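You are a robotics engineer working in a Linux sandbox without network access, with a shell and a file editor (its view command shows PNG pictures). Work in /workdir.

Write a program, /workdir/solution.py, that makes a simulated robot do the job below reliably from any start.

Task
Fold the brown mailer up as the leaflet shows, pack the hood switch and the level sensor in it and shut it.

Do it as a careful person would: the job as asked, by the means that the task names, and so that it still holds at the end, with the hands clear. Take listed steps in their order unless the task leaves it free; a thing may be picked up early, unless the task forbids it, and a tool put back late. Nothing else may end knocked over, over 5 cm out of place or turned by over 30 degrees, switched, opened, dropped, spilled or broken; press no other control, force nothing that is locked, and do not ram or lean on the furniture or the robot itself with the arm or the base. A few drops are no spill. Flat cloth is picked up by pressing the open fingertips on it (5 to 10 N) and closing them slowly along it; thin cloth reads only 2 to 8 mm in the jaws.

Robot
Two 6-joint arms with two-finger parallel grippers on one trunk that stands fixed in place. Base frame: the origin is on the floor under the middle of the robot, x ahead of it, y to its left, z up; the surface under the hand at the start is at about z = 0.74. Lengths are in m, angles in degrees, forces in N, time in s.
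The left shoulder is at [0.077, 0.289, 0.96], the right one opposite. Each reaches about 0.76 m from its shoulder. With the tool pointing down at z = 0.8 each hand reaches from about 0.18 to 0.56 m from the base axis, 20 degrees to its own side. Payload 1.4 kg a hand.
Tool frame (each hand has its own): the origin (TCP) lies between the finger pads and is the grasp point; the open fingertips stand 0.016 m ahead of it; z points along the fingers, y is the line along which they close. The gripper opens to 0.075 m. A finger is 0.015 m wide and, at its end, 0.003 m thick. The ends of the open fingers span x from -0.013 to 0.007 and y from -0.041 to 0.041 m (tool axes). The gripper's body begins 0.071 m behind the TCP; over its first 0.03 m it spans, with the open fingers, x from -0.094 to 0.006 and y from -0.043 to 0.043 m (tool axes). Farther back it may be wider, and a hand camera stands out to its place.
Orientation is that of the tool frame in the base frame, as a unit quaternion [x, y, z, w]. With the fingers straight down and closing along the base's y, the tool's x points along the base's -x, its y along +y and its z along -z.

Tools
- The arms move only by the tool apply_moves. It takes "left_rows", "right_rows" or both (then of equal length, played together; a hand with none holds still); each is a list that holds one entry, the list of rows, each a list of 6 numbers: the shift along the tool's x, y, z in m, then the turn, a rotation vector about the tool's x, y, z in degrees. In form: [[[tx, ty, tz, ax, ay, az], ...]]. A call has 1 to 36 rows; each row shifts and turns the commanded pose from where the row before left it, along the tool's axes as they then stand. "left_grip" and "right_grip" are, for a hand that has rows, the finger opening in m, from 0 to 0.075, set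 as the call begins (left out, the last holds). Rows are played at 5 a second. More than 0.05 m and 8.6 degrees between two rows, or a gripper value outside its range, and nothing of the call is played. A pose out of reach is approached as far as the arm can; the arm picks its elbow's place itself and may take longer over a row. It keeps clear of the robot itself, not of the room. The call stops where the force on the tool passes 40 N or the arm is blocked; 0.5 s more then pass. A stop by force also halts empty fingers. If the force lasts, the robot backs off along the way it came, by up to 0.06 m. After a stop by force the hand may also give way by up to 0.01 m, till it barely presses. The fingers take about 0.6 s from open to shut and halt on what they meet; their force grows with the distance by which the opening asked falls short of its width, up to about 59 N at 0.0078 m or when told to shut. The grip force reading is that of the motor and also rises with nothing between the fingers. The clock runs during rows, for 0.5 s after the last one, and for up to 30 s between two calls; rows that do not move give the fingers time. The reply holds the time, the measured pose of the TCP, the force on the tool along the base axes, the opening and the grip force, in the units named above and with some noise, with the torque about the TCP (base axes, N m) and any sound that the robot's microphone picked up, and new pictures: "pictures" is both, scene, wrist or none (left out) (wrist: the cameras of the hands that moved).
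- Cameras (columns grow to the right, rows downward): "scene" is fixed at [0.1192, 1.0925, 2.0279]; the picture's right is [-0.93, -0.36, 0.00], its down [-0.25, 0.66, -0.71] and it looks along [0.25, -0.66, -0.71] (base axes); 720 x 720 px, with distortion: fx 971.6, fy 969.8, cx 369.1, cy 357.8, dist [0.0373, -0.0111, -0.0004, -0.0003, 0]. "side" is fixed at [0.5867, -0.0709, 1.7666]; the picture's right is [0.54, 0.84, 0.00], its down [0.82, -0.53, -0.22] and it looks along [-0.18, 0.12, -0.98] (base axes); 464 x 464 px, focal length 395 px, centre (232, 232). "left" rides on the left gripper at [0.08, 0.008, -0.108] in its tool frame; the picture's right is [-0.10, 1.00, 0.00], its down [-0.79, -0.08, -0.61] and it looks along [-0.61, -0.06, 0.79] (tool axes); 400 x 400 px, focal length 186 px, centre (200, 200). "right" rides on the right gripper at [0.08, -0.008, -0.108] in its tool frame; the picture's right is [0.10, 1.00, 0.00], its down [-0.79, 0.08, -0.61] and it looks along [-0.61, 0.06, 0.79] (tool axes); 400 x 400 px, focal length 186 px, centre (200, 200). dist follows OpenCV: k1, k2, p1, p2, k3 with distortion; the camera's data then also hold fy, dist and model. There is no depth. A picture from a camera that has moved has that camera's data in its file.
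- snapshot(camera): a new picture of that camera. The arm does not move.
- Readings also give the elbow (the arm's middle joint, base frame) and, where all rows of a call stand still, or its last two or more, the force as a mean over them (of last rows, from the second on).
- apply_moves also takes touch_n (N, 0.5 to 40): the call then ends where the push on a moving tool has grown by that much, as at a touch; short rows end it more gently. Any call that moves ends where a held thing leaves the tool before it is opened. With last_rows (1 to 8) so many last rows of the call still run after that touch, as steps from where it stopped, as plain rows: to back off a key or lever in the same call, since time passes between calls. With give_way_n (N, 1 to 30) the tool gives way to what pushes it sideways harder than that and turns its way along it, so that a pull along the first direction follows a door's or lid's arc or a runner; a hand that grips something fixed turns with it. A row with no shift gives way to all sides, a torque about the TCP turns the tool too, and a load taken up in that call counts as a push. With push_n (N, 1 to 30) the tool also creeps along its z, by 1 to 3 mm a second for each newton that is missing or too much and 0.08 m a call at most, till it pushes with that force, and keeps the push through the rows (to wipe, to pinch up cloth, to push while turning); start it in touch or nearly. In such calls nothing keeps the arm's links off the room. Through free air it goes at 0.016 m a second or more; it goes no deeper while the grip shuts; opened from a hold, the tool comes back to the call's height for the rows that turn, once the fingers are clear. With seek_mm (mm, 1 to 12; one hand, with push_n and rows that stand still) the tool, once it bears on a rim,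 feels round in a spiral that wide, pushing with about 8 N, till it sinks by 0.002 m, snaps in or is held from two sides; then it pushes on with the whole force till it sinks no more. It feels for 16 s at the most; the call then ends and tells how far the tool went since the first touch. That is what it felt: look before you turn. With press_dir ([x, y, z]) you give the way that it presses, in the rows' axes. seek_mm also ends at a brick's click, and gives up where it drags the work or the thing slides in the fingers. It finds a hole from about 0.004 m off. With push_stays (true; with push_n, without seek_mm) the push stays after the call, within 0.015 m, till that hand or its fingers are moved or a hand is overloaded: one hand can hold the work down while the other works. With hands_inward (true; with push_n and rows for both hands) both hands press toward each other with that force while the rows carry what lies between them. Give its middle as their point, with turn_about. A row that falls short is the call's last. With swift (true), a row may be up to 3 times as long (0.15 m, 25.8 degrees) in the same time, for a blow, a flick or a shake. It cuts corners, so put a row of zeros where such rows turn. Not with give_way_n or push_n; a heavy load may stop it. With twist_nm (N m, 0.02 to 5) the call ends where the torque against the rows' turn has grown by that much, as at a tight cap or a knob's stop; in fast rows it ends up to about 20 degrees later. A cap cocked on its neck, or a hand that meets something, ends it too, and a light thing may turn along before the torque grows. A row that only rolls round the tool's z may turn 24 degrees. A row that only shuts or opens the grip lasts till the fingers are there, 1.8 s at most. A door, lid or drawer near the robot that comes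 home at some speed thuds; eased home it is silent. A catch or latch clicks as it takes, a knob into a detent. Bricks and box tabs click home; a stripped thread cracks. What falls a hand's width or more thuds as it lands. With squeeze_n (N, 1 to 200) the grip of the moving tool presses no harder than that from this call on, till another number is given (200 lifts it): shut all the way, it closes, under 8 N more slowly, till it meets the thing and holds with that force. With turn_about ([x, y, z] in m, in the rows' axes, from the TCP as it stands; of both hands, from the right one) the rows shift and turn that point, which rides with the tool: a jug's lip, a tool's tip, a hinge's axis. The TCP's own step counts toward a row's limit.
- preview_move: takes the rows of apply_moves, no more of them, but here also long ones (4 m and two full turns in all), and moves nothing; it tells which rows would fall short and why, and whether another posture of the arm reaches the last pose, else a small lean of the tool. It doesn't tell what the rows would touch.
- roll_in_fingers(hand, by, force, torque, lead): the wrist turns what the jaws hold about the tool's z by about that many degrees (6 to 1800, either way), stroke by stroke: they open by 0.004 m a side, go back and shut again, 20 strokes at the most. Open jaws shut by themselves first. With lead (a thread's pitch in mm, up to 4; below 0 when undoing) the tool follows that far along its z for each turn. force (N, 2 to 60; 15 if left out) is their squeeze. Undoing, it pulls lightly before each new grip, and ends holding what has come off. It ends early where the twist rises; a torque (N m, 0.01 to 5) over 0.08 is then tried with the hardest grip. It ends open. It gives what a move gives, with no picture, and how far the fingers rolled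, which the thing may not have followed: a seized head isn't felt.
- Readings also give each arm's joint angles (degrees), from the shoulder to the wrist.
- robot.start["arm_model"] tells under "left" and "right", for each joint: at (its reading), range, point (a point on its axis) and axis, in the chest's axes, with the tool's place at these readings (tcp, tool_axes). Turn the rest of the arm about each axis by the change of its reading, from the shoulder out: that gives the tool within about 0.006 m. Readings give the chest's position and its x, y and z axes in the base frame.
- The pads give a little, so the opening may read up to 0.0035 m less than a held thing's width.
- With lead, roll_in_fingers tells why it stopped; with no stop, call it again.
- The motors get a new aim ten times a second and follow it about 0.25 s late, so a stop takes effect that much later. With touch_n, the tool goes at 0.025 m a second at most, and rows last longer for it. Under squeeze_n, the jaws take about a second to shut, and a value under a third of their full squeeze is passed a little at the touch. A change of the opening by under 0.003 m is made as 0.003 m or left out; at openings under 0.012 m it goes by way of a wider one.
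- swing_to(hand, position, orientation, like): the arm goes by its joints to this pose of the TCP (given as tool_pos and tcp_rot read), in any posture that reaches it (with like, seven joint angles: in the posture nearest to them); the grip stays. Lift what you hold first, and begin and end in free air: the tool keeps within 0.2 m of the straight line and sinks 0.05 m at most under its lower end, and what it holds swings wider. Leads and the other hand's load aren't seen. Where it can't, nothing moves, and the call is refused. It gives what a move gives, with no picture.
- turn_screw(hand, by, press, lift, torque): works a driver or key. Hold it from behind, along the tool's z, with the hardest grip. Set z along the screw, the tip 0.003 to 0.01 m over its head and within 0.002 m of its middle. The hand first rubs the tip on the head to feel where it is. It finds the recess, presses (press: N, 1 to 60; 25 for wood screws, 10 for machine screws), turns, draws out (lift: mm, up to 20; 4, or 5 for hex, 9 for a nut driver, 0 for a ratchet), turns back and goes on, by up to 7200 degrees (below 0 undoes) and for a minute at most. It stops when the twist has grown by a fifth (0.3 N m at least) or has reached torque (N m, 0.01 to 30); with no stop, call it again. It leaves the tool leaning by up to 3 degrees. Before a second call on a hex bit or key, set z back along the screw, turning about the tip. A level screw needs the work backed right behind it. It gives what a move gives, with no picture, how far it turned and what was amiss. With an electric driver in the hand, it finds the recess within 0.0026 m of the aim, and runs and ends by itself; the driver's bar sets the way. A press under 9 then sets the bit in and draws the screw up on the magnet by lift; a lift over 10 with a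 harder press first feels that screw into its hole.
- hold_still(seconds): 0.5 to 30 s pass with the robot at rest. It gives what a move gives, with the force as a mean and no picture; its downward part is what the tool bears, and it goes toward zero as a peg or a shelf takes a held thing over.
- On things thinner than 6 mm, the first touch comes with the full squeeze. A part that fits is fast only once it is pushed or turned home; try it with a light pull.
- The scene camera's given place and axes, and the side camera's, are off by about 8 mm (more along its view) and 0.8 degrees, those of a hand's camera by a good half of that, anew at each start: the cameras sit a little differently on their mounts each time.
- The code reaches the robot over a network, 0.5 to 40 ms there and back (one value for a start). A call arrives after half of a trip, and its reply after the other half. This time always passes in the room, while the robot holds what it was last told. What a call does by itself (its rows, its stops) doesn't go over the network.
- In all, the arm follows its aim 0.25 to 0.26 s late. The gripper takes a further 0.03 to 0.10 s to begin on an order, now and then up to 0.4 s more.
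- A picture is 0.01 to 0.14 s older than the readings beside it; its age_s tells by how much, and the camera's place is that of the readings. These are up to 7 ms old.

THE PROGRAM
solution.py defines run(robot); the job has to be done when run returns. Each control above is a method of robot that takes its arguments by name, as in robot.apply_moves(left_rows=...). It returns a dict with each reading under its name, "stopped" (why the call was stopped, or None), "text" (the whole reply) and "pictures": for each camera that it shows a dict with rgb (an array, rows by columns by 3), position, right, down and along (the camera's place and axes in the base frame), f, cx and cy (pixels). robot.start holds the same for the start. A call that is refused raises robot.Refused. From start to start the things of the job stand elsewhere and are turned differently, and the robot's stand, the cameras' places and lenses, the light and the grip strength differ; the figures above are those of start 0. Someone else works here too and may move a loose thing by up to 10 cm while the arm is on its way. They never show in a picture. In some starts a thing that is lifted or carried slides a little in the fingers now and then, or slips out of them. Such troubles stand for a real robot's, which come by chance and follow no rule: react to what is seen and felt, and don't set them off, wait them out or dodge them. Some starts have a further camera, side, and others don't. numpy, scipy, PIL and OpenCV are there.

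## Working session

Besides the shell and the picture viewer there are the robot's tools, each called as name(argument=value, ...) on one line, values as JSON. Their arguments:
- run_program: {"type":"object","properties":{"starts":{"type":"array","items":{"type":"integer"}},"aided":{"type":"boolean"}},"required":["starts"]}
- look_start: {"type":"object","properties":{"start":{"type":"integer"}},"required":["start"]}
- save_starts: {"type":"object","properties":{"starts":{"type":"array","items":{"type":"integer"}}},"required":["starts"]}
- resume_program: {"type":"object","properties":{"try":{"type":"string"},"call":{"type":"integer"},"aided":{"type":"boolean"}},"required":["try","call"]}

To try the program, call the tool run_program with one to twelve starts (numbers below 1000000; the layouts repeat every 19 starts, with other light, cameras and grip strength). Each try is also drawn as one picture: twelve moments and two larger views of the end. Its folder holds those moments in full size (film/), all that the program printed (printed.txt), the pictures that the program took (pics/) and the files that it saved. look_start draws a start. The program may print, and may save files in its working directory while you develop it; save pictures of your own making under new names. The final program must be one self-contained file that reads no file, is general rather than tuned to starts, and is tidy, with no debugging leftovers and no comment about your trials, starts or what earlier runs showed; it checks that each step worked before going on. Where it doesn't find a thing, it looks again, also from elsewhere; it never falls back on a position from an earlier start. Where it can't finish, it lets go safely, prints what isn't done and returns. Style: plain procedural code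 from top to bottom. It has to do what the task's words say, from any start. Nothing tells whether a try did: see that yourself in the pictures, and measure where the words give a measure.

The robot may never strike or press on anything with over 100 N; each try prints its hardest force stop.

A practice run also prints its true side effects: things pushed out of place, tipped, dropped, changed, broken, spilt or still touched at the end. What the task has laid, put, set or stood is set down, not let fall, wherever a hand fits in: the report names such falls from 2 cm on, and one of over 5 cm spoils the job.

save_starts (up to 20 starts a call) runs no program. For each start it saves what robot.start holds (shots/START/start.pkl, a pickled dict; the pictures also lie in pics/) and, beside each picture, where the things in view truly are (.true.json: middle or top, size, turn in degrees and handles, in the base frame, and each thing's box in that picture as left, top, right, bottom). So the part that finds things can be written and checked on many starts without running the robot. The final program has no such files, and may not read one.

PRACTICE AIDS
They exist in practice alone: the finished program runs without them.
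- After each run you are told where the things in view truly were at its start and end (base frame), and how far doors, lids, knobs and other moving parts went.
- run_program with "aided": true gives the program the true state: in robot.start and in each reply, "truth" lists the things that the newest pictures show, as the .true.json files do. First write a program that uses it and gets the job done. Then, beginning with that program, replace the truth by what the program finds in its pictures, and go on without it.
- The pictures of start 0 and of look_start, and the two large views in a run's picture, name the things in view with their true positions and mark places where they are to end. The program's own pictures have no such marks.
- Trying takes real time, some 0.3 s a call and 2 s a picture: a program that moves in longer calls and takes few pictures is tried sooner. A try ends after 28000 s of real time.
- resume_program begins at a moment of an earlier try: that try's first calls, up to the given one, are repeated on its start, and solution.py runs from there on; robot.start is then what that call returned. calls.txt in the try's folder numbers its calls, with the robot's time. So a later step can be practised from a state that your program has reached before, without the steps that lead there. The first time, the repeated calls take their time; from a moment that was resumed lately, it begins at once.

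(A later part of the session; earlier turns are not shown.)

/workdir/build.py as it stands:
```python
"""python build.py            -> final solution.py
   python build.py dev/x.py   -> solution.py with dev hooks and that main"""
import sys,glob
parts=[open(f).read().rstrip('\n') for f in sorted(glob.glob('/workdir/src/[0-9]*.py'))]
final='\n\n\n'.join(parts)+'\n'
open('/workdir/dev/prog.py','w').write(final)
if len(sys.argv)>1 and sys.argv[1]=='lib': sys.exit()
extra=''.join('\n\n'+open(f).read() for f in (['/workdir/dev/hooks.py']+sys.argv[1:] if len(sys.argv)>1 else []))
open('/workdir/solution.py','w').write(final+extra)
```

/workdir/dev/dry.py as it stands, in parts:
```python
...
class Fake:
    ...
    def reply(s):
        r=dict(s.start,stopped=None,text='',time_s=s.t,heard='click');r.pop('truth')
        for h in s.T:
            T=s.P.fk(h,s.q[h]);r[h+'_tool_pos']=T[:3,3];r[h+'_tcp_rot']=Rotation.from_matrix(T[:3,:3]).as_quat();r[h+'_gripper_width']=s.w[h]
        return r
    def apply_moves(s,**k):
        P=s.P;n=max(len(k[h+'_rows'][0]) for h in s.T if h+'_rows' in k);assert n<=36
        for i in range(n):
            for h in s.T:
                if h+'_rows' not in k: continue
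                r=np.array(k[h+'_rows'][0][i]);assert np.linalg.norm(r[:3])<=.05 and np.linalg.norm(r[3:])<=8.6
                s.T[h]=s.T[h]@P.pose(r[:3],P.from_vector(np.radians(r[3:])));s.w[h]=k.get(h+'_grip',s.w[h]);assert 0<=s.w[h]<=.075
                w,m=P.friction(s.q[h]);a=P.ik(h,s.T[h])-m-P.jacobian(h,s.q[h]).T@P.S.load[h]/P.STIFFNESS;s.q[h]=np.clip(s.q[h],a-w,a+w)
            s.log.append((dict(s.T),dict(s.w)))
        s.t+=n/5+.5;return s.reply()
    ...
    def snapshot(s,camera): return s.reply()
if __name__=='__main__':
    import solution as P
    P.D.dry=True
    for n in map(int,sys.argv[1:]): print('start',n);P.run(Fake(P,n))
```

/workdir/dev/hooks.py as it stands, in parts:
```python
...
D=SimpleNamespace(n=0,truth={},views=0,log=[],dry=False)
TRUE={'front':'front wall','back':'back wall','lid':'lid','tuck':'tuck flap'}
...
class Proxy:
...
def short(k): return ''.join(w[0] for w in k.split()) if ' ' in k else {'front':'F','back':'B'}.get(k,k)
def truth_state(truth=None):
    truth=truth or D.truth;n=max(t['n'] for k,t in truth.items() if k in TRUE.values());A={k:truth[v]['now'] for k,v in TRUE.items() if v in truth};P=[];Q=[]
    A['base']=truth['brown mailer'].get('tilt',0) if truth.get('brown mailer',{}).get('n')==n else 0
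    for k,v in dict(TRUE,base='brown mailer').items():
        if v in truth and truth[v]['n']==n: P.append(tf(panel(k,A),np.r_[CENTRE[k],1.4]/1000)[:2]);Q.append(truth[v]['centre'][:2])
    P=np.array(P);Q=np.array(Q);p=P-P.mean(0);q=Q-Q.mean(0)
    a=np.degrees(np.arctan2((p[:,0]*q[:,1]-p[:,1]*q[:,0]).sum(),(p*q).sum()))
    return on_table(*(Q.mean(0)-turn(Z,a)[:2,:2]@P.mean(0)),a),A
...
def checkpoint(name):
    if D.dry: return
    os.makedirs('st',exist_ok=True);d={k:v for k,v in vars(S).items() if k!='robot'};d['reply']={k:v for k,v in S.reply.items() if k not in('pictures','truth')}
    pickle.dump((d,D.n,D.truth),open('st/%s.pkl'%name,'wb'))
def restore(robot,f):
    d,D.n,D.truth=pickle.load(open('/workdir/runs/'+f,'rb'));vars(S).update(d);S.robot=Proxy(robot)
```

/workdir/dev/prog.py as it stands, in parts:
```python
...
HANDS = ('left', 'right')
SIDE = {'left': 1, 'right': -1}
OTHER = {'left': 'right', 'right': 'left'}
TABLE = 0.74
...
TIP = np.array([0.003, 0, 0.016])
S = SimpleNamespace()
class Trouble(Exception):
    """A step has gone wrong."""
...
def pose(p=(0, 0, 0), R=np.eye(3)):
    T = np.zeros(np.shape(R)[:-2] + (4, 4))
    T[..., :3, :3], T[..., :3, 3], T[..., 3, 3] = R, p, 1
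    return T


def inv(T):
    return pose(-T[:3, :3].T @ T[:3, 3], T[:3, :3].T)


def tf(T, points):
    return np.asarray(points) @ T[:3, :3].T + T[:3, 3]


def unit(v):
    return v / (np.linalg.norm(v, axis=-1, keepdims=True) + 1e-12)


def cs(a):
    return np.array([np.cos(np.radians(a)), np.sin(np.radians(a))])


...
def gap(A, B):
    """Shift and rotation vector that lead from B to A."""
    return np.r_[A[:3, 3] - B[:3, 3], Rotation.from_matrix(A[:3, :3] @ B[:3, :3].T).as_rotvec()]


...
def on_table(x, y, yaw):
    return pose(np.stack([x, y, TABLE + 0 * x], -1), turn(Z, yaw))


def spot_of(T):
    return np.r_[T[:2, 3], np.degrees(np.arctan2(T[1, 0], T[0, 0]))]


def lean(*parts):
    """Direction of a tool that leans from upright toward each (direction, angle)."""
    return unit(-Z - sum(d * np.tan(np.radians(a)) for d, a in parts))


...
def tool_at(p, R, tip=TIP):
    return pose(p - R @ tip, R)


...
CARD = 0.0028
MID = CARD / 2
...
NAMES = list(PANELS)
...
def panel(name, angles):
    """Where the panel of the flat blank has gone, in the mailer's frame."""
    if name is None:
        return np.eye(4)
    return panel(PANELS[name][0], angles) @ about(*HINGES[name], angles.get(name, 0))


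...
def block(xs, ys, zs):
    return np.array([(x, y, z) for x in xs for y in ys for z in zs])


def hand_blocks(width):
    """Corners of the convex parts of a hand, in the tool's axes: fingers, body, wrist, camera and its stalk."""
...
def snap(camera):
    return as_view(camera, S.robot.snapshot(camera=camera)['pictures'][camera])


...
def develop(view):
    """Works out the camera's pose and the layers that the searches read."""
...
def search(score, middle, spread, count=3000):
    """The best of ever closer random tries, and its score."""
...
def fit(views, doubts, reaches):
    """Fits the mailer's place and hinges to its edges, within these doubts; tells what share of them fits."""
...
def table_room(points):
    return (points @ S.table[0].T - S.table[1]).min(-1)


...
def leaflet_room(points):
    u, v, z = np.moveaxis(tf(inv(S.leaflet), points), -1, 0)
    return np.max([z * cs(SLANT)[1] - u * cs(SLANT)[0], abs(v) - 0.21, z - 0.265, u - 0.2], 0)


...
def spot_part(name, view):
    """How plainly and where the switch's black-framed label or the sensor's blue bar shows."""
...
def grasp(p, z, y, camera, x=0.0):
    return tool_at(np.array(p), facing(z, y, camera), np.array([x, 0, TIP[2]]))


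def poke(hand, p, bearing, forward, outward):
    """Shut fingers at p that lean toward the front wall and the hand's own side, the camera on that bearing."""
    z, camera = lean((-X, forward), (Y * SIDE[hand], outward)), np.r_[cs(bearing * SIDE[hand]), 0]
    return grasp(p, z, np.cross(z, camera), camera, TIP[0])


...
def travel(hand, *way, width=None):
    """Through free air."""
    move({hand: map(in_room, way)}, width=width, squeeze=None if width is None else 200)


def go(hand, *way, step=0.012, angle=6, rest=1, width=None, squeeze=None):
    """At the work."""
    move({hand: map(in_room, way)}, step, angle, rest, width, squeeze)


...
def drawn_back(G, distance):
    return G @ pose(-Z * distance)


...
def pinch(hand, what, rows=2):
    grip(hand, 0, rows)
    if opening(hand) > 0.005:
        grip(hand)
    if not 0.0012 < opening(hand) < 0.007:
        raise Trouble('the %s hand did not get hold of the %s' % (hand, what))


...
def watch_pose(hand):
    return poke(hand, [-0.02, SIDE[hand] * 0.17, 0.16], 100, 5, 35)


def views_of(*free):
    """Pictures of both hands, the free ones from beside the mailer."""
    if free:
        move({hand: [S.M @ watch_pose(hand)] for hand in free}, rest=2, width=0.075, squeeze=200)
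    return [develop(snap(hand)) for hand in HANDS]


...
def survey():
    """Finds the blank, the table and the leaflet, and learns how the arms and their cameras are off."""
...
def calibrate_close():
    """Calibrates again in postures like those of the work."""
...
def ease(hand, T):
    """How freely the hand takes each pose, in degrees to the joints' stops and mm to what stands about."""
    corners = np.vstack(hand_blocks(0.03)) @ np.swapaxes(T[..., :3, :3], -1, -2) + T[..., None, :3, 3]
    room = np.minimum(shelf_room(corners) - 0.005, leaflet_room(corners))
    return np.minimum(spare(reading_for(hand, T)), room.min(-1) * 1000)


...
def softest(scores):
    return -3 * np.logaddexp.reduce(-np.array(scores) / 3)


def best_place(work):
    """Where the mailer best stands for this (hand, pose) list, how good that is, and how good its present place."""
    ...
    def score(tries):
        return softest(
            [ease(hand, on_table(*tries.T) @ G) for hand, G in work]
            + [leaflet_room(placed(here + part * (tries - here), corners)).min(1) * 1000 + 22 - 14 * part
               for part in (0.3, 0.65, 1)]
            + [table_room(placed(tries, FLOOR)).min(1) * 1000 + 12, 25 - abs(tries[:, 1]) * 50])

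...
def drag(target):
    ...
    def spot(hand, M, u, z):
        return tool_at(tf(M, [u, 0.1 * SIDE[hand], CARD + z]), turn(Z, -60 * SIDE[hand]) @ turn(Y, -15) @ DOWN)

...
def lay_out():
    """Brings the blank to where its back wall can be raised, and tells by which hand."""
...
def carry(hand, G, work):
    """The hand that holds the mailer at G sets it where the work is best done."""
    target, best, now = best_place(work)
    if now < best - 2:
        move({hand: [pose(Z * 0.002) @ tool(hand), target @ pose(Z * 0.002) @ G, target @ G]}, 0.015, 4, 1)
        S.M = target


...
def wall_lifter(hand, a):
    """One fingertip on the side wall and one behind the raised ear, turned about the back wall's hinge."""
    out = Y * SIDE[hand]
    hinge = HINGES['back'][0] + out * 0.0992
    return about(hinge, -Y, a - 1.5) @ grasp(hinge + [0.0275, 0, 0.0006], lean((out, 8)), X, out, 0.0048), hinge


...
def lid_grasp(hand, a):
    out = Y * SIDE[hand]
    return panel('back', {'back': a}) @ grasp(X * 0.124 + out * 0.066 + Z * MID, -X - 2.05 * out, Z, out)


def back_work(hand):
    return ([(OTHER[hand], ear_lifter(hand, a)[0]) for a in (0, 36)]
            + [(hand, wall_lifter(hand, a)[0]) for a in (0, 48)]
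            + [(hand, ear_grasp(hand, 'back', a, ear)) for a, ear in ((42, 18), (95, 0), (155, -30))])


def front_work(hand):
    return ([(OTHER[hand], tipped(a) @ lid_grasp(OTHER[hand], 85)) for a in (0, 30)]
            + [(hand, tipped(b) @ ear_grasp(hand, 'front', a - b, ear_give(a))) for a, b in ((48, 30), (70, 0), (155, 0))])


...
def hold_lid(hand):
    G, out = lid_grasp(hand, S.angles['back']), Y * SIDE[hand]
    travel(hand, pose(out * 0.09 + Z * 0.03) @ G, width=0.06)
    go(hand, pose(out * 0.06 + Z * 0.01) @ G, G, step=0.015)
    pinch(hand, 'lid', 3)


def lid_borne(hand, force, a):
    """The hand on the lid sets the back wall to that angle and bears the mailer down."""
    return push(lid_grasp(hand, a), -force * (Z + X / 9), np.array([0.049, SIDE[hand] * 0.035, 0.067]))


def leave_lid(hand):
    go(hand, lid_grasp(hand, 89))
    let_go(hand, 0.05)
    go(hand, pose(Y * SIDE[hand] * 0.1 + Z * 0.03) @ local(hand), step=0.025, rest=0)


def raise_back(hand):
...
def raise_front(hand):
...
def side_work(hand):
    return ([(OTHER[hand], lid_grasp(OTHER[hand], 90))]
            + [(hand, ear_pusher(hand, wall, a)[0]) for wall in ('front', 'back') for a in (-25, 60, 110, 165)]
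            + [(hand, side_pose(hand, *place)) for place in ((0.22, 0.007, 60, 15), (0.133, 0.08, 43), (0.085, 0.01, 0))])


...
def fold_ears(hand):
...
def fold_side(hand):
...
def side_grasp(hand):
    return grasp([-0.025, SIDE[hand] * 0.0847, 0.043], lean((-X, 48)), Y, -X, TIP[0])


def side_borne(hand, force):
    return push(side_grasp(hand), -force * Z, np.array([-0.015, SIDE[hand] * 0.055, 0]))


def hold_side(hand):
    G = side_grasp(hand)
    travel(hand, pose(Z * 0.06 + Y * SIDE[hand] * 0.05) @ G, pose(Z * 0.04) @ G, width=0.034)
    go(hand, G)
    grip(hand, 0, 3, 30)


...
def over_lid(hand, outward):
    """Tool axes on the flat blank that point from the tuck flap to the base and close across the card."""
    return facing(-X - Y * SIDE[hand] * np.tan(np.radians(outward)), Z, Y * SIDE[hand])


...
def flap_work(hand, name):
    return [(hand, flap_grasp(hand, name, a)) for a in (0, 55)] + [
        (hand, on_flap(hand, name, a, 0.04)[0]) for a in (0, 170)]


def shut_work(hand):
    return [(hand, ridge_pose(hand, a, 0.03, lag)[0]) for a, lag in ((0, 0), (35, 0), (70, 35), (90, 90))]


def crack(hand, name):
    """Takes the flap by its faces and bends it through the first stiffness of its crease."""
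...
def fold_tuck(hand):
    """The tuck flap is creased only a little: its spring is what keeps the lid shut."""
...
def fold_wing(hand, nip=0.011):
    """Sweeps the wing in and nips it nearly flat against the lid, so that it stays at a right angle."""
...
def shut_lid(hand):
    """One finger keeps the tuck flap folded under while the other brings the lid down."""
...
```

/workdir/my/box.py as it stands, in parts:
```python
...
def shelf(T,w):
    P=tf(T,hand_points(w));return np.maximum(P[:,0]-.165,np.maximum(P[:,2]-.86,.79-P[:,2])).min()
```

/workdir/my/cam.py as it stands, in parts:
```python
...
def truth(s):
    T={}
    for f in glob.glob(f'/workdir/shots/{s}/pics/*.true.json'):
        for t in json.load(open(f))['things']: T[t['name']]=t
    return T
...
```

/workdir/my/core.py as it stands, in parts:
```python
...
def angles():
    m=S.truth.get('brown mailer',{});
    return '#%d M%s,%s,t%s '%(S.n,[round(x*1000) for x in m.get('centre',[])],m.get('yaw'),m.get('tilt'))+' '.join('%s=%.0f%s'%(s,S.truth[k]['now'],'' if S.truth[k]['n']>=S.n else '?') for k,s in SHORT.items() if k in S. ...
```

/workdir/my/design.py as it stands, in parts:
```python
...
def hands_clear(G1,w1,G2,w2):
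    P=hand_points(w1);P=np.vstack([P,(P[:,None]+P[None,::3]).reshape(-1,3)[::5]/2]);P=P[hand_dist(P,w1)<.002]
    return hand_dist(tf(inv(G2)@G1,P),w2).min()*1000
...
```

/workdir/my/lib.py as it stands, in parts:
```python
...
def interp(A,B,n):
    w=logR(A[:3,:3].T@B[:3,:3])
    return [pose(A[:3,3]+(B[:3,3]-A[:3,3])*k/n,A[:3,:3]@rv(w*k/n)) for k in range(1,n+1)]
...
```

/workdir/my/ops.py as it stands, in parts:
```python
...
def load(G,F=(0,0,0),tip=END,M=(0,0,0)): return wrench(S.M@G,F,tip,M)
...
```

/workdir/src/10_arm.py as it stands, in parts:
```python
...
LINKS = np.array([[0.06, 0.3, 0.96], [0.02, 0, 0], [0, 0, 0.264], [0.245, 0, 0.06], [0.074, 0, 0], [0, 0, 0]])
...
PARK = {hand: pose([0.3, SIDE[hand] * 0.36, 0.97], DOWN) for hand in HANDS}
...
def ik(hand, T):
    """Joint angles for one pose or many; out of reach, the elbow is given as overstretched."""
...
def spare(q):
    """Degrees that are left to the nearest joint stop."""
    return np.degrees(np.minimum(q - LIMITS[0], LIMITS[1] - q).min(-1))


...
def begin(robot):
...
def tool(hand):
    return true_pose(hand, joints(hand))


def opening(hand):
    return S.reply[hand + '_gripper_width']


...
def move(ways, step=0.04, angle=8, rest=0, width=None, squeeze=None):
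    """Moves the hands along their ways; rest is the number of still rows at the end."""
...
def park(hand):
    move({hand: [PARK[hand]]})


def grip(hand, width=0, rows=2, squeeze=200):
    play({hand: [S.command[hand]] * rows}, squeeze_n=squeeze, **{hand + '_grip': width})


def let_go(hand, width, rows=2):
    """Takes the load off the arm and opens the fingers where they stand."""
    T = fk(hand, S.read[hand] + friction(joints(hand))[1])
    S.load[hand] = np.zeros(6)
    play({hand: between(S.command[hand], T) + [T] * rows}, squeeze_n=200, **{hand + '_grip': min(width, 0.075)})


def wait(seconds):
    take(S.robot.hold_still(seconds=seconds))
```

```bash
cd /workdir && cat > src/70_parts.py <<'EOF'
# ---------------------------------------------------------------- the two parts

# name: the width that the jaws read, the turn of the grip from the long axis, and the place in the mailer
PARTS = {'hood switch': (0.0295, 0, 0.034), 'level sensor': (0.0464, 28, -0.03)}
PACK_LEAN = 36


def homeward(hand, p):
    return (LINKS[0] * [1, SIDE[hand], 1] - p) * [1, 1, 0]


def nearer_hand(p):
    return HANDS[int(p[1] < 0)]


def find_part(name):
    """Looks from close above, first where the part was last seen and then ever farther from there."""
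    last = S.part[name][:3, 3]
    places = [last] + sorted(block((0.32, 0.52), (-0.5, -0.24, 0.24, 0.5), (TABLE,)),
                             key=lambda p: np.linalg.norm(p - last))
    for p in places:
        for _ in range(2):
            hand = nearer_hand(p)
            home = homeward(hand, p)
            slant = np.interp(np.linalg.norm(home), [0.3, 0.6], [0, 35])
            park(OTHER[hand])
            move({hand: [drawn_back(grasp(p, lean((unit(home), slant)), np.cross(Z, home), home), 0.14)]},
                 rest=2, width=0.075, squeeze=200)
            plain, T = spot_part(name, develop(snap(hand)))
            if plain < 0.3:
                break
            if np.linalg.norm(T[:3, 3] - p) < 0.06 and plain > 0.45:
                S.part[name] = T
                return T
            p = T[:3, 3]
    raise Trouble('the %s was not found' % name)


def part_grasp(bearing, slant):
    """In the frame of the part's label."""
    toward = np.r_[cs(bearing), 0]
    return grasp(Z * 0.003 - toward * slant / 7000, lean((toward, slant)), np.cross(Z, toward), toward, 0.002)


def best_grasp(name, hand, T, slants):
    options = [part_grasp(end + way * PARTS[name][1], slant) for slant in slants for end in (0, 180) for way in (1, -1)]
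    eases = [np.minimum(np.minimum(ease(hand, T @ G), ease(hand, T @ pose(Z * 0.08) @ G)), 25) for G in options]
    return np.array(options)[np.argmax(eases, 0)], np.max(eases, 0)


def rake(hand, p):
    """Draws a part that lies too far off nearer, with the fingertips behind it."""
    home = unit(homeward(hand, p))
    G = grasp(p - home * 0.055 + Z * 0.004, lean((home, 33)), np.cross(Z, home), home, 0.007)
    move({hand: [pose(Z * 0.05) @ G]}, width=0.02, squeeze=200)
    move({hand: [G, pose(home * 0.11) @ G, pose(home * 0.1 + Z * 0.06) @ G]}, 0.012)


def holds(hand, name):
    return -0.005 < opening(hand) - PARTS[name][0] < 0.009


def pick(name, slants):
    """Takes hold of the part where it lies; tells with which hand, and the grasp."""
    for _ in range(5):
        T = find_part(name)
        hand = nearer_hand(T[:3, 3])
        G, easy = best_grasp(name, hand, T, slants)
        if easy < 8:
            rake(hand, T[:3, 3])
            continue
        move({hand: [T @ pose(Z * 0.05) @ G]})
        move({hand: [T @ G]}, 0.015, rest=1)
        grip(hand, 0, 5, 30)
        if holds(hand, name):
            return hand, G
        let_go(hand, 0.075)
        move({hand: [T @ pose(Z * 0.07) @ G]})
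    raise Trouble('the %s could not be picked up' % name)


def set_aside(name):
    """Moves the part out of the way of the blank and the hands, to where it is easily picked up later."""
    for _ in range(3):
        if abs(find_part(name)[1, 3]) > 0.42:
            break
        hand, G = pick(name, (0, 20, PACK_LEAN))
        T = S.part[name]

        def score(tries):
            there = on_table(*tries.T)
            return softest([ease(hand, there @ G), best_grasp(name, hand, there, (PACK_LEAN,))[1],
                            table_room(there[:, :3, 3]) * 250, (abs(tries[:, 1]) - 0.4) * 400])

        there = on_table(*search(score, (0.42, SIDE[hand] * 0.44, spot_of(T)[2]), (0.1, 0.04, 60), 500)[0])
        move({hand: [T @ pose(Z * 0.012) @ G, there @ pose(Z * 0.012) @ G, there @ G]}, 0.02, rest=1)
        if holds(hand, name):
            S.part[name] = there
        let_go(hand, 0.075)
        move({hand: [there @ pose(Z * 0.07) @ G]})


def packed(name, hand):
    go(hand, poke(hand, [-0.025, SIDE[hand] * 0.06, 0.12], 100, 12, 10), step=0.04, angle=8, rest=2, width=0.075)
    plain, T = spot_part(name, develop(snap(hand)))
    return plain > 0.3 and (abs(spot_of(inv(S.M) @ T)[:2]) < [0.026, 0.06]).all()


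def pack(name):
    for _ in range(4):
        hand, G = pick(name, (PACK_LEAN,))
        inside = pose([0, PARTS[name][2], CARD]) @ part_grasp(180, PACK_LEAN)
        beside = pose([-0.02, SIDE[hand] * 0.17 - PARTS[name][2], 0.015]) @ inside
        above = pose([-0.004, 0, 0.08]) @ inside
        go(hand, inv(S.M) @ S.part[name] @ pose(Z * 0.015) @ G, beside, pose(Z * 0.065) @ beside, above, step=0.025)
        if holds(hand, name):
            go(hand, inside)
            let_go(hand, opening(hand) + 0.012)
            go(hand, pose(Z * 0.01) @ above, step=0.025, rest=0)
        done = packed(name, hand)
        look(hand)
        if done:
            return
    raise Trouble('the %s is not in the mailer' % name)
EOF
python - <<'EOF'
s=open('/workdir/src/10_arm.py').read()
s=s.replace("    move({hand: [PARK[hand]]})","    if np.linalg.norm(gap(tool(hand), PARK[hand])[:3]) > 0.03:\n        move({hand: [PARK[hand]]})")
open('/workdir/src/10_arm.py','w').write(s)
EOF
cat > dev/m1.py <<'EOF'
def show(tag,share=0):
    if D.dry: return
    M,A=truth_state();e=spot_of(inv(M)@S.M);n=max(t['n'] for t in D.truth.values())
    print('#%d %.0fs %s'%(D.n,S.reply['time_s'],tag),'%.2f'%share,'[%.0f %.0f %.0f]'%tuple(spot_of(M)*[1000,1000,1]),'e[%.0f %.0f %.1f]'%(e[0]*1000,e[1]*1000,e[2]),
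      *['%s=%.0f/%.0f'%(short(k),A[k],S.angles[k]) for k in NAMES if k in A and (abs(A[k]-D.last.get(k,0))>2.5 or abs(A[k]-S.angles[k])>4)]);D.last=A
D.last={}
def look(*free,changed=()):
    views=views_of(*free)
    if D.dry: return 1
    D.log.append(([v.n for v in views],free,changed));pickle.dump(D.log,open('looks.pkl','wb'))
    M,A=truth_state();S.M=M;S.angles.update({k:a for k,a in A.items() if k=='base' or D.truth[TRUE[k]]['n']>=D.n-1});keep=dict(S.angles)
    share=fit(views,{},(8,5,3,3));show(','.join(map(short,changed)),share);S.angles=keep
    if np.linalg.norm(gap(S.M,M)[:3])>.006: S.M=M
    return share
def st_survey():
    if D.dry:
        vars(S).update({k:v for k,v in pickle.load(open('/tmp/S%d.pkl'%(D.start%19+19),'rb')).items() if k in('table','leaflet','M','angles','brown')});S.brown=dict(left=.5,right=.5)
        S.part={k:on_table(*np.array(D.truth[k]['centre'][:2]),D.truth[k]['yaw']) for k in PARTS};return
    views=survey();show('survey')
    S.part={name:max((spot_part(name,v) for v in views),key=lambda f:f[0])[1] for name in PARTS}
def st_aside():
    for name in PARTS: set_aside(name);print(name,spot_of(S.part[name]).round(3),D.truth[name]['centre'],D.truth[name]['yaw'])
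def st_lay(): S.hand=lay_out();calibrate_close();show('cal '+S.hand)
def st_back(): raise_back(S.hand)
def st_front(): raise_front(S.hand)
def swap():
    leave_lid(OTHER[S.hand]);S.hand=OTHER[S.hand];look(S.hand,changed=['back']);hold_lid(OTHER[S.hand])
def st_ears1(): fold_ears(S.hand);swap()
def st_ears2(): fold_ears(S.hand)
def st_side1(): fold_side(S.hand);swap()
def st_side2():
    o=OTHER[S.hand];carry(o,lid_grasp(o,89),side_work(S.hand));go(o,lid_borne(o,12,89));look(S.hand);fold_side(S.hand);leave_lid(o);look(o)
def st_pack():
    for name in PARTS: pack(name);print(name,(tf(inv(S.M),D.truth[name]['centre'])*1000).round())
def st_tuck():
    h=S.hand;o=OTHER[h];look(*HANDS);hold_lid(o);carry(o,lid_grasp(o,89),flap_work(h,'tuck')+flap_work(h,h+' wing')+[(o,lid_grasp(o,90))]);go(o,lid_borne(o,12,91));look(h)
    crack(h,'tuck');look(h,changed=['tuck']);fold_tuck(h);look(h,changed=['tuck'])
def st_wing1():
    h=S.hand;w=h+' wing';crack(h,w);look(h,changed=[w]);fold_wing(h);look(h,changed=[w]);leave_lid(OTHER[h]);S.hand=OTHER[h];look(S.hand)
def st_wing2():
    h=S.hand;o=OTHER[h];w=h+' wing';hold_side(o);carry(o,side_grasp(o),flap_work(h,w)+shut_work(h)+[(o,pose(Z*.04-X*.01)@side_grasp(o))]);go(o,side_borne(o,12));look(h)
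    crack(h,w);look(h,changed=[w]);fold_wing(h);look(h,changed=[w])
def st_shut():
    h=S.hand;o=OTHER[h];go(o,side_borne(o,8));shut_lid(h);look(*HANDS,changed=['lid','tuck']);wait(5);look(changed=['lid'])
STAGES='survey aside lay back front ears1 ears2 side1 side2 pack tuck wing1 wing2 shut'.split()
FROM=None
def run(robot):
    todo=STAGES
    if FROM: restore(robot,FROM+'.pkl');todo=STAGES[STAGES.index(FROM.split('/')[-1]):]
    else: begin(Proxy(robot))
    try:
        for st in todo: checkpoint(st);D.stage=st;globals()['st_'+st]()
    except Trouble as e: print('TROUBLE',D.stage,e)
EOF
python - <<'EOF'
s=open('/workdir/dev/dry.py').read()
s=s[:s.index("if __name__")]+'''if __name__=='__main__':
    import solution as P
    from design import hands_clear,shelf
    P.D.dry=True;P.pinch=lambda h,w,rows=2:P.grip(h,0,rows);P.holds=lambda *a:True;P.calibrate=lambda *a:1;P.develop=lambda v:v
    P.spot_part=lambda name,v:(1,P.S.M if sys._getframe(1).f_code.co_name=='packed' else P.S.part[name])
    for n in map(int,sys.argv[1:]):
        print('start',n);P.D.start=n;f=Fake(P,n);P.run(f);R={}
        for T,w,st in f.log[::2]:
            W=[-.044,0,-.2];a,b=T['left'],T['right']
            R.setdefault(st,[]).append([min(P.spare(P.ik(h,T[h])) for h in T),min(shelf(T[h],w[h]) for h in T)*1000,min(hands_clear(a,w['left'],b,w['right']),hands_clear(b,w['right'],a,w['left'])),np.linalg.norm(P.tf(a,W)-P.tf(b,W))*1000,min(P.leaflet_room(P.tf(T[h],np.vstack(P.hand_blocks(w[h])))).min() for h in T)*1000])
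        print('%.0fs'%f.t,*['%s%s'%(k,np.min(v,0).astype(int).tolist()) for k,v in R.items() if (np.min(v,0)<[3,6,35,185,5]).any()])
'''
s=s.replace("s.log.append((dict(s.T),dict(s.w)))","s.log.append((dict(s.T),dict(s.w),P.D.stage+':'+who))").replace("assert n<=36","assert n<=36;import inspect;f=sys._getframe(1)\n        while f.f_code.co_name in('call','play','move','go','travel','grip','let_go','<lambda>'): f=f.f_back\n        who=f.f_code.co_name").replace("heard='click')","heard='click');r['text']=''")
open('/workdir/dev/dry.py','w').write(s)
EOF
python build.py dev/m1.py && time python dev/dry.py 0 7 17 2>&1 | cut -c1-600
```

```text
start 0
hood switch [  0.431   0.48  -52.763] [0.491, 0.303, 0.748] -63.0
level sensor [   0.52   -0.48 -143.  ] [0.547, -0.329, 0.748] -83.0
hood switch [ 18. 310.   8.]
level sensor [ 172. -306.    8.]
TROUBLE shut the left hand cannot reach a pose
572s lay:drag[22, 86, 15, 208, 218] front:hold_lid[0, 85, 145, 521, 204] wing1:leave_lid[0, 84, 143, 522, 196] wing2:hold_side[26, -6, 111, 377, 318] wing2:carry[26, -1, 107, 377, 172] shut:leave_side[64, 203, 29, 249, 157]
start 7
hood switch [  0.52   0.48 -12.15] [0.555, 0.365, 0.748] -69.0
level sensor [   0.502   -0.48  -142.037] [0.519, -0.228, 0.748] -107.0
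hood switch [197. 336.   8.]
level sensor [  58. -242.    8.]
TROUBLE shut the right hand cannot reach a pose
569s lay:drag[16, 83, 21, 207, 130] front:hold_lid[0, 85, 145, 521, 132] wing1:leave_lid[0, 84, 143, 522, 121] wing2:hold_side[25, 0, 112, 377, 271] shut:leave_side[63, 204, 29, 249, 202]
start 17
hood switch [  0.394   0.48  -87.881] [0.269, 0.34, 0.748] -92.0
level sensor [   0.52    -0.446 -136.72 ] [0.395, -0.221, 0.748] -101.0
hood switch [-182.  479.    8.]
level sensor [ 22. -58.   8.]
588s aside:park[2, 103, 172, 329, 137] lay:drag[17, 38, 19, 211, 129] front:hold_lid[0, 81, 145, 522, 223] ears1:fold_ear[17, 26, 97, 446, -1] ears1:leave_lid[0, 155, 150, 526, 194] side1:hold_lid[0, 124, 139, 517, 94] side2:leave_lid[0, 160, 146, 520, 179] tuck:hold_lid[0, 115, 132, 511, 181] wing1:leave_lid[1, 78, 144, 522, 149] wing2:hold_side[26, -28, 111, 366, 216] wing2:carry[28, -16, 116, 385, 88] shut:leave_side[41, 98, 32, 250, 38] shut:views_of[0, 75, 110, 389, 3]
real	0m27.148s
user	0m25.912s
sys	0m1.238s
```

```bash
cd /workdir && cat > /tmp/p.py <<'EOF'
exec(open('/workdir/dev/off.py').read())
vars(S).update(pickle.load(open(f'/tmp/S22.pkl','rb')));S.angles.update(back=89,front=89);h='left';o='right'
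W={'front':front_work(h),'side':side_work(h),'tuck':flap_work(h,'tuck')+flap_work(h,h+' wing')+[(o,lid_grasp(o,90))],'wing2':flap_work(h,h+' wing')+shut_work(h)+[(o,pose(Z*.04-X*.01)@side_grasp(o))]}
for k,w in W.items():
    M,g,_=best_place(w);print(k,spot_of(M).round(2),'%.0f'%g,[int(ease(a,M@G)) for a,G in w])
    for n,a,G in(('lid',o,lid_grasp(o,89)),('lidout',o,pose(-Y*.1+Z*.03)@lid_grasp(o,89)),('watch',o,watch_pose(o)),('watch h',h,watch_pose(h))): print('   ',n,np.degrees(ik(a,M@G)).round())
EOF
python /tmp/p.py
```

```text
front [  0.35  -0.1  -11.62] 14 [25, 19, 16, 29, 18]
    lid [ -4.  22. 133.  10.  27. -72.]
    lidout [ -23.   26.  118.   59.   28. -114.]
    watch [ -7. -12. 132.  53.  56. -73.]
    watch h [ 28.  15. 105.  45.  58. -58.]
side [ 0.43 -0.   -7.46] 23 [30, 28, 51, 45, 43, 30, 42, 50, 52, 27, 41, 55]
    lid [ 12.  38. 109.  -0.  32. -51.]
    lidout [ -2.  33. 104.  32.  26. -78.]
    watch [ 12.   9. 112.  42.  59. -55.]
    watch h [  9.  25.  91.  58.  55. -76.]
tuck [ 0.36 -0.03 11.43] 20 [54, 35, 45, 60, 42, 29, 22, 32, 24]
    lid [ 11.  42.  98.  43.  26. -91.]
    lidout [  -3.   48.   80.   80.   30. -120.]
    watch [  6.  13. 107.  59.  55. -84.]
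    watch h [ 24. -10. 131.  33.  65. -38.]
wing2 [ 0.52 -0.   35.23] 25 [55, 55, 39, 42, 49, 68, 64, 70, 73]
    lid [  14.   87.  -73.  203.   33. -131.]
    lidout [   6.   85. -103.  243.   38. -141.]
    watch [   9.   72.  -39.  160.   57. -109.]
    watch h [ 22.   6. 117.  24.  76. -18.]
```

```bash
cd /workdir && cat > dev/ed.py <<'EOF'
import glob
def sub(a,b,n=1):
    hits=[f for f in glob.glob('/workdir/src/*.py')+['/workdir/dev/m1.py'] if a in open(f).read()]
    assert len(hits)==1 or (n==0 and hits),(a,hits)
    for f in hits:
        s=open(f).read();assert n==0 or s.count(a)==n,(a,s.count(a));open(f,'w').write(s.replace(a,b))
def redef(text):
    """Replaces whole top-level functions by name."""
    import re
    for part in re.split(r'\n\n\n(?=def )',text.strip('\n')):
        name=re.match(r'def (\w+)',part).group(1);hits=[f for f in glob.glob('/workdir/src/*.py') if '\ndef %s('%name in open(f).read()]
        if hits:
            f=hits[0];s=open(f).read();a=s.index('\ndef %s('%name)+1;b=s.find('\n\n\n',a);s=s[:a]+part+(s[b:] if b>0 else '\n');at=a+len(part)
        else: s=s[:at]+'\n\n\n'+part+s[at:];at+=3+len(part)
        open(f,'w').write(s)
def drop(*names):
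    for name in names:
        f=[f for f in glob.glob('/workdir/src/*.py') if '\ndef %s('%name in open(f).read()][0];s=open(f).read();a=s.index('\ndef %s('%name)+1;b=s.find('\n\n\n',a)
        open(f,'w').write(s[:a]+s[b+3:] if b>0 else s[:a].rstrip('\n')+'\n')
EOF
PYTHONPATH=dev python - <<'EOF'
from ed import *
sub("25 - abs(tries[:, 1]) * 50])","26 - np.linalg.norm((tries - [0.39, 0, 0]) * [60, 50, 0.25], axis=1)])")
redef('''
def lid_grasp(hand, a, outward=64):
    return panel('back', {'back': a}) @ tool_at(np.array([0.124, SIDE[hand] * 0.066, MID]), over_lid(hand, outward), TIP * Z)


def beside_lid(hand, a):
    return pose([0, SIDE[hand] * 0.07, 0.015]) @ lid_grasp(hand, a, 54)


def holding(hand):
    return [(hand, lid_grasp(hand, 88)), (hand, beside_lid(hand, 88))]


def hold_lid(hand):
    travel(hand, beside_lid(hand, S.angles['back']), width=0.06)
    go(hand, lid_grasp(hand, S.angles['back']), step=0.015)
    pinch(hand, 'lid', 3)


def leave_lid(hand):
    go(hand, lid_grasp(hand, 89))
    let_go(hand, 0.05)
    go(hand, beside_lid(hand, 88), step=0.025, rest=0)
''')
sub("            + [(hand, wall_lifter(hand, a)[0]) for a in (0, 48)]\n","            + [(hand, wall_lifter(hand, a)[0]) for a in (0, 48)] + holding(OTHER[hand])\n")
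sub("    return ([(OTHER[hand], lid_grasp(OTHER[hand], 90))]\n","    return (holding('left') + holding('right')\n")
sub("+[(o,lid_grasp(o,90))])","+holding(o)+[(h,pose(Z*.04-X*.02)@side_grasp(h))])")
sub("pose(Z*.04-X*.01)@side_grasp(o)","pose(Z*.04-X*.02)@side_grasp(o)")
sub("[u, 0.1 * SIDE[hand], CARD + z]","[u, 0.108 * SIDE[hand], CARD + z]")
EOF
python build.py dev/m1.py && time python dev/dry.py 0 7 17 18 2>&1 | grep -v "^hood\|^level" | cut -c1-600
```

```text
start 0
574s lay:drag[24, 80, 26, 224, 217] back:pinch_ear[0, 108, 165, 519, 184] wing1:crack[2, 121, 94, 422, 213] shut:leave_side[28, 70, 20, 242, 286]
start 7
569s lay:drag[16, 68, 25, 223, 125] shut:leave_side[29, 47, 32, 247, 332]
start 17
579s aside:park[2, 103, 172, 329, 137] lay:drag[17, 37, 34, 227, 123] ears1:fold_ear[19, 23, 99, 446, -4] shut:leave_side[28, 46, 32, 247, 85]
start 18
570s back:pinch_ear[0, 56, 163, 517, 82] wing1:crack[2, 122, 99, 428, 43] shut:leave_side[28, 69, 20, 242, 147]
real	0m38.269s
user	0m35.722s
sys	0m2.057s
```

run_program(starts=[19,13,17], aided=true)

```text
start 19: the program ran to its end; ended at 335 s after 188 calls; force stops 1, the hardest at 72 N; side effects: returns box is still touched; returns box lid is still touched; returns box left dust is still touched; returns box right inner is still touched; returns box front is still touched; picture: runs/077_start19/film.png
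truly, at the start (base frame, m): brown mailer middle [0.441, -0.029, 0.741], turned -88.0 degrees; hood switch middle [0.491, 0.303, 0.748], turned -63.0 degrees; brown mailer inside top [0.445, -0.029, 0.743], turned -88.0 degrees; level sensor middle [0.547, -0.329, 0.748], turned -83.0 degrees; brown mailer left front ear middle [0.363, 0.074, 0.741], turned to -0.0 degrees (shut 90.0, open 0.0); brown mailer front wall middle [0.365, -0.032, 0.741], turned to 0.0 degrees (shut 90.0, open 0.0); brown mailer left wall top middle [0.437, 0.117, 0.741], turned to -0.0 degrees (shut 90.0, open 0.0); brown mailer left outer wall middle [0.438, 0.087, 0.741], turned to -0.0 degrees (shut 90.0, open 0.0); brown mailer left inner wall middle [0.436, 0.147, 0.741], turned to -0.0 degrees (shut 90.0, open 0.0); brown mailer left back ear middle [0.513, 0.079, 0.741], turned to 0.0 degrees (shut 90.0, open 0.0); brown mailer right front ear middle [0.37, -0.138, 0.741], turned to -0.0 degrees (shut 90.0, open 0.0); brown mailer back wall middle [0.518, -0.027, 0.741], turned to -0.0 degrees (shut 90.0, open 0.0); brown mailer right inner wall middle [0.447, -0.206, 0.741], turned to -0.0 degrees (shut 90.0, open 0.0); brown mailer right outer wall middle [0.445, -0.145, 0.741], turned to -0.0 degrees (shut 90.0, open 0.0); brown mailer left lid wing middle [0.59, 0.072, 0.741], turned to 0.0 degrees (shut 90.0, open 0.0); brown mailer right wall top middle [0.446, -0.176, 0.741], turned to -0.0 degrees (shut 90.0, open 0.0)
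truly, at the end (base frame, m): brown mailer middle [0.423, 0.029, 0.741], turned -80.0 degrees; hood switch middle [0.488, 0.481, 0.748], turned -5.0 degrees; brown mailer inside top [0.427, 0.029, 0.743], turned -80.0 degrees; level sensor middle [0.515, -0.481, 0.748], turned -143.0 degrees; brown mailer right front ear middle [0.404, -0.061, 0.771], turned to 89.8 degrees (shut 90.0, open 0.0); brown mailer left lid wing middle [0.454, 0.132, 0.844], turned to -1.1 degrees (shut 90.0, open 0.0); brown mailer right outer wall middle [0.438, -0.058, 0.769], turned to 90.3 degrees (shut 90.0, open 0.0); brown mailer right inner wall middle [0.437, -0.052, 0.773], turned to 116.9 degrees (shut 90.0, open 0.0); brown mailer right wall top middle [0.438, -0.055, 0.798], turned to 61.5 degrees (shut 90.0, open 0.0); brown mailer right back ear middle [0.465, -0.05, 0.768], turned to 89.7 degrees (shut 90.0, open 0.0); brown mailer left back ear middle [0.437, 0.114, 0.768], turned to 97.5 degrees (shut 90.0, open 0.0); brown mailer lid middle [0.47, 0.037, 0.844], turned to 1.2 degrees (shut 90.0, open 0.0); brown mailer front wall middle [0.369, 0.019, 0.768], turned to 77.8 degrees (shut 90.0, open 0.0); brown mailer left front ear middle [0.375, 0.107, 0.771], turned to 87.4 degrees (shut 90.0, open 0.0); brown mailer back wall middle [0.471, 0.037, 0.769], turned to 90.0 degrees (shut 90.0, open 0.0); brown mailer left outer wall middle [0.403, 0.143, 0.742], turned to 0.8 degrees (shut 90.0, open 0.0)
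truly, parts that move: brown mailer left front ear turns from 90 (shut) to 0 (open) degrees: -0 at the start, -29.6 to 153.3 on the way, 87.4 at the end; brown mailer front wall turns from 90 (shut) to 0 (open) degrees: 0 at the start, 0 to 85.4 on the way, 77.8 at the end; brown mailer left wall top turns from 90 (shut) to 0 (open) degrees: -0 at the start, -0 to 0.1 on the way, -0 at the end; brown mailer left outer wall turns from 90 (shut) to 0 (open) degrees: -0 at the start, -0 to 4.1 on the way, 0.8 at the end; brown mailer left inner wall turns from 90 (shut) to 0 (open) degrees: -0 at the start, -0 to -0 on the way, -0 at the end; brown mailer left back ear turns from 90 (shut) to 0 (open) degrees: 0 at the start, -27.1 to 172 on the way, 97.5 at the end; brown mailer right front ear turns from 90 (shut) to 0 (open) degrees: -0 at the start, -28.6 to 161.4 on the way, 89.8 at the end; brown mailer back wall turns from 90 (shut) to 0 (open) degrees: -0 at the start, -0 to 147.2 on the way, 90 at the end
#9 7s survey 0.00 [441 -29 2] e[-1 1 0.1]
hood switch [ 0.479  0.48  -5.452] [0.488, 0.481, 0.748] -5.0
level sensor [ 0.516 -0.487 36.418] [0.515, -0.481, 0.748] -143.0
#42 62s  0.88 [366 -64 4] e[-2 0 -0.2]
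#57 74s cal left 0.00 [366 -64 4] e[-0 0 0.2]
#69 100s lbe 0.96 [367 -68 4] e[-1 0 0.1] lbe=15/15
#81 122s B,lbe 0.94 [361 -67 1] e[0 0 0.2] B=22/22
#93 150s B,lbe,lw 0.86 [378 -83 4] e[-0 -0 0.1] B=86/86 lbe=-7/-7 lw=-29/-30 rbe=-12/-13
#101 160s  0.78 [367 -57 -5] e[1 0 0.2] B=83/83
#104 162s base 0.79 [371 -56 -5] e[1 2 0.0] base=21/20 B=74/74 rbe=-8/-9
#117 193s F,lfe 0.79 [371 -58 -6] e[-0 -1 0.1] base=0/-1 F=85/86 B=87/86 lid=1/1 lfe=-10/-10 rfe=-12/-12
#122 199s  0.78 [427 -40 -3] e[-1 -1 0.0]
#130 221s lfe 0.82 [427 -40 -3] e[-1 -0 0.1] F=80/81 lfe=88/88
#138 243s lbe 0.87 [427 -40 -4] e[-1 -1 0.0] lbe=98/92
#144 248s B 0.86 [428 -37 -4] e[-0 1 0.1]
#152 259s  0.85 [427 23 8] e[-1 3 0.3] lw=-2/-2
#160 281s rfe 0.87 [426 24 8] e[-1 2 0.4] rfe=92/91
#168 302s rbe 0.86 [427 24 9] e[-1 3 0.3] rbe=98/92
#174 313s  0.61 [423 29 10] e[-1 0 -0.1] B=90/90 ro=8/6 rt=4/5 ri=4/5
#188 STOP stopped in row 2 (right hand): the force on the tool passed its limit at 72 N (the readings are from after the
TROUBLE side1 stopped in row 2 (right hand): the force on the tool passed its limit at 72 N (the readings are from after the stop); the commanded pose is now the measured one

start 13: the program ran to its end; ended at 30 s after 30 calls; force stops 0; side effects: none; picture: runs/077_start13/film.png
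truly, at the start (base frame, m): brown mailer middle [0.34, -0.037, 0.741], turned -93.0 degrees; hood switch middle [0.396, 0.359, 0.748], turned -58.0 degrees; brown mailer inside top [0.344, -0.037, 0.743], turned -93.0 degrees; level sensor middle [0.442, -0.24, 0.748], turned -94.0 degrees; brown mailer right wall top middle [0.332, -0.184, 0.741], turned to -0.0 degrees (shut 90.0, open 0.0); brown mailer right outer wall middle [0.334, -0.153, 0.741], turned to -0.0 degrees (shut 90.0, open 0.0); brown mailer right inner wall middle [0.331, -0.214, 0.741], turned to -0.0 degrees (shut 90.0, open 0.0); brown mailer right back ear middle [0.409, -0.147, 0.741], turned to 0.0 degrees (shut 90.0, open 0.0); brown mailer right front ear middle [0.259, -0.139, 0.741], turned to -0.0 degrees (shut 90.0, open 0.0); brown mailer right lid wing middle [0.486, -0.142, 0.741], turned to 0.0 degrees (shut 90.0, open 0.0); brown mailer back wall middle [0.417, -0.041, 0.741], turned to -0.0 degrees (shut 90.0, open 0.0); brown mailer left front ear middle [0.271, 0.073, 0.741], turned to -0.0 degrees (shut 90.0, open 0.0); brown mailer front wall middle [0.264, -0.033, 0.741], turned to 0.0 degrees (shut 90.0, open 0.0); brown mailer left outer wall middle [0.346, 0.079, 0.741], turned to -0.0 degrees (shut 90.0, open 0.0); brown mailer left wall top middle [0.348, 0.11, 0.741], turned to -0.0 degrees (shut 90.0, open 0.0); brown mailer left inner wall middle [0.349, 0.139, 0.741], turned to -0.0 degrees (shut 90.0, open 0.0)
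truly, at the end (base frame, m): brown mailer middle [0.34, -0.037, 0.741], turned -93.0 degrees; hood switch middle [0.396, 0.359, 0.748], turned -58.0 degrees; brown mailer inside top [0.344, -0.037, 0.743], turned -93.0 degrees; level sensor middle [0.442, -0.24, 0.748], turned -94.0 degrees; brown mailer right inner wall middle [0.331, -0.214, 0.741], turned to -0.0 degrees (shut 90.0, open 0.0); brown mailer left inner wall middle [0.349, 0.139, 0.741], turned to -0.0 degrees (shut 90.0, open 0.0); brown mailer left wall top middle [0.348, 0.11, 0.741], turned to -0.0 degrees (shut 90.0, open 0.0); brown mailer right wall top middle [0.332, -0.184, 0.741], turned to -0.0 degrees (shut 90.0, open 0.0); brown mailer right back ear middle [0.409, -0.147, 0.741], turned to 0.0 degrees (shut 90.0, open 0.0); brown mailer right lid wing middle [0.486, -0.142, 0.741], turned to 0.0 degrees (shut 90.0, open 0.0); brown mailer left outer wall middle [0.346, 0.079, 0.741], turned to -0.0 degrees (shut 90.0, open 0.0); brown mailer right outer wall middle [0.334, -0.153, 0.741], turned to -0.0 degrees (shut 90.0, open 0.0); brown mailer left front ear middle [0.271, 0.073, 0.741], turned to -0.0 degrees (shut 90.0, open 0.0); brown mailer left back ear middle [0.421, 0.065, 0.741], turned to 0.0 degrees (shut 90.0, open 0.0); brown mailer right front ear middle [0.259, -0.139, 0.741], turned to -0.0 degrees (shut 90.0, open 0.0); brown mailer left lid wing middle [0.497, 0.052, 0.741], turned to 0.0 degrees (shut 90.0, open 0.0)
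truly, parts that move: brown mailer right wall top turns from 90 (shut) to 0 (open) degrees: -0 at the start, -0 to -0 on the way, -0 at the end; brown mailer right outer wall turns from 90 (shut) to 0 (open) degrees: -0 at the start, -0 to -0 on the way, -0 at the end; brown mailer right inner wall turns from 90 (shut) to 0 (open) degrees: -0 at the start, -0 to -0 on the way, -0 at the end; brown mailer right back ear turns from 90 (shut) to 0 (open) degrees: 0 at the start, 0 to 0 on the way, 0 at the end; brown mailer right front ear turns from 90 (shut) to 0 (open) degrees: -0 at the start, -0 to -0 on the way, -0 at the end; brown mailer right lid wing turns from 90 (shut) to 0 (open) degrees: 0 at the start, 0 to 0 on the way, 0 at the end; brown mailer back wall turns from 90 (shut) to 0 (open) degrees: -0 at the start, -0 to -0 on the way, -0 at the end; brown mailer left front ear turns from 90 (shut) to 0 (open) degrees: -0 at the start, -0 to -0 on the way, -0 at the end
#9 6s survey 0.00 [340 -37 -3] e[-0 -5 -0.1]
TROUBLE aside the hood switch was not found

start 17: the program ran to its end; ended at 28 s after 28 calls; force stops 0; side effects: none; picture: runs/077_start17/film.png
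truly, at the start (base frame, m): brown mailer middle [0.246, 0.059, 0.741], turned -80.0 degrees; hood switch middle [0.269, 0.34, 0.748], turned -92.0 degrees; brown mailer inside top [0.25, 0.059, 0.743], turned -80.0 degrees; level sensor middle [0.395, -0.221, 0.748], turned -101.0 degrees; brown mailer right outer wall middle [0.266, -0.056, 0.741], turned to -0.0 degrees (shut 90.0, open 0.0); brown mailer right wall top middle [0.271, -0.086, 0.741], turned to -0.0 degrees (shut 90.0, open 0.0); brown mailer right back ear middle [0.338, -0.033, 0.741], turned to 0.0 degrees (shut 90.0, open 0.0); brown mailer right front ear middle [0.19, -0.059, 0.741], turned to -0.0 degrees (shut 90.0, open 0.0); brown mailer right inner wall middle [0.277, -0.116, 0.741], turned to -0.0 degrees (shut 90.0, open 0.0); brown mailer back wall middle [0.322, 0.072, 0.741], turned to -0.0 degrees (shut 90.0, open 0.0); brown mailer front wall middle [0.171, 0.045, 0.741], turned to 0.0 degrees (shut 90.0, open 0.0); brown mailer right lid wing middle [0.412, -0.011, 0.741], turned to 0.0 degrees (shut 90.0, open 0.0); brown mailer lid middle [0.395, 0.085, 0.741], turned to -0.0 degrees (shut 90.0, open 0.0); brown mailer left outer wall middle [0.226, 0.173, 0.741], turned to -0.0 degrees (shut 90.0, open 0.0); brown mailer left back ear middle [0.302, 0.176, 0.741], turned to 0.0 degrees (shut 90.0, open 0.0); brown mailer left front ear middle [0.154, 0.15, 0.741], turned to -0.0 degrees (shut 90.0, open 0.0)
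truly, at the end (base frame, m): brown mailer middle [0.246, 0.059, 0.741], turned -80.0 degrees; hood switch middle [0.269, 0.34, 0.748], turned -92.0 degrees; brown mailer inside top [0.25, 0.059, 0.743], turned -80.0 degrees; level sensor middle [0.395, -0.221, 0.748], turned -101.0 degrees; brown mailer right inner wall middle [0.277, -0.116, 0.741], turned to -0.0 degrees (shut 90.0, open 0.0); brown mailer left lid wing middle [0.379, 0.18, 0.741], turned to 0.0 degrees (shut 90.0, open 0.0); mailer leaflet middle [0.616, 0.159, 0.873], turned -70.0 degrees; brown mailer right wall top middle [0.271, -0.086, 0.741], turned to -0.0 degrees (shut 90.0, open 0.0); brown mailer left back ear middle [0.302, 0.176, 0.741], turned to 0.0 degrees (shut 90.0, open 0.0); brown mailer left inner wall middle [0.216, 0.233, 0.741], turned to -0.0 degrees (shut 90.0, open 0.0); brown mailer right outer wall middle [0.266, -0.056, 0.741], turned to -0.0 degrees (shut 90.0, open 0.0); brown mailer right front ear middle [0.19, -0.059, 0.741], turned to -0.0 degrees (shut 90.0, open 0.0); brown mailer left wall top middle [0.221, 0.203, 0.741], turned to -0.0 degrees (shut 90.0, open 0.0); brown mailer right back ear middle [0.338, -0.033, 0.741], turned to 0.0 degrees (shut 90.0, open 0.0); brown mailer tuck flap middle [0.465, 0.097, 0.741], turned to -0.0 degrees (shut 90.0, open 0.0); brown mailer left outer wall middle [0.226, 0.173, 0.741], turned to -0.0 degrees (shut 90.0, open 0.0)
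truly, parts that move: brown mailer right outer wall turns from 90 (shut) to 0 (open) degrees: -0 at the start, -0 to -0 on the way, -0 at the end; brown mailer right wall top turns from 90 (shut) to 0 (open) degrees: -0 at the start, -0 to -0 on the way, -0 at the end; brown mailer right back ear turns from 90 (shut) to 0 (open) degrees: 0 at the start, 0 to 0 on the way, 0 at the end; brown mailer right front ear turns from 90 (shut) to 0 (open) degrees: -0 at the start, -0 to -0 on the way, -0 at the end; brown mailer right inner wall turns from 90 (shut) to 0 (open) degrees: -0 at the start, -0 to -0 on the way, -0 at the end; brown mailer back wall turns from 90 (shut) to 0 (open) degrees: -0 at the start, -0 to -0 on the way, -0 at the end; brown mailer front wall turns from 90 (shut) to 0 (open) degrees: 0 at the start, 0 to 0 on the way, 0 at the end; brown mailer right lid wing turns from 90 (shut) to 0 (open) degrees: 0 at the start, 0 to 0 on the way, 0 at the end
#9 6s survey 0.00 [246 59 10] e[-1 0 0.2]
TROUBLE aside the hood switch was not found
```

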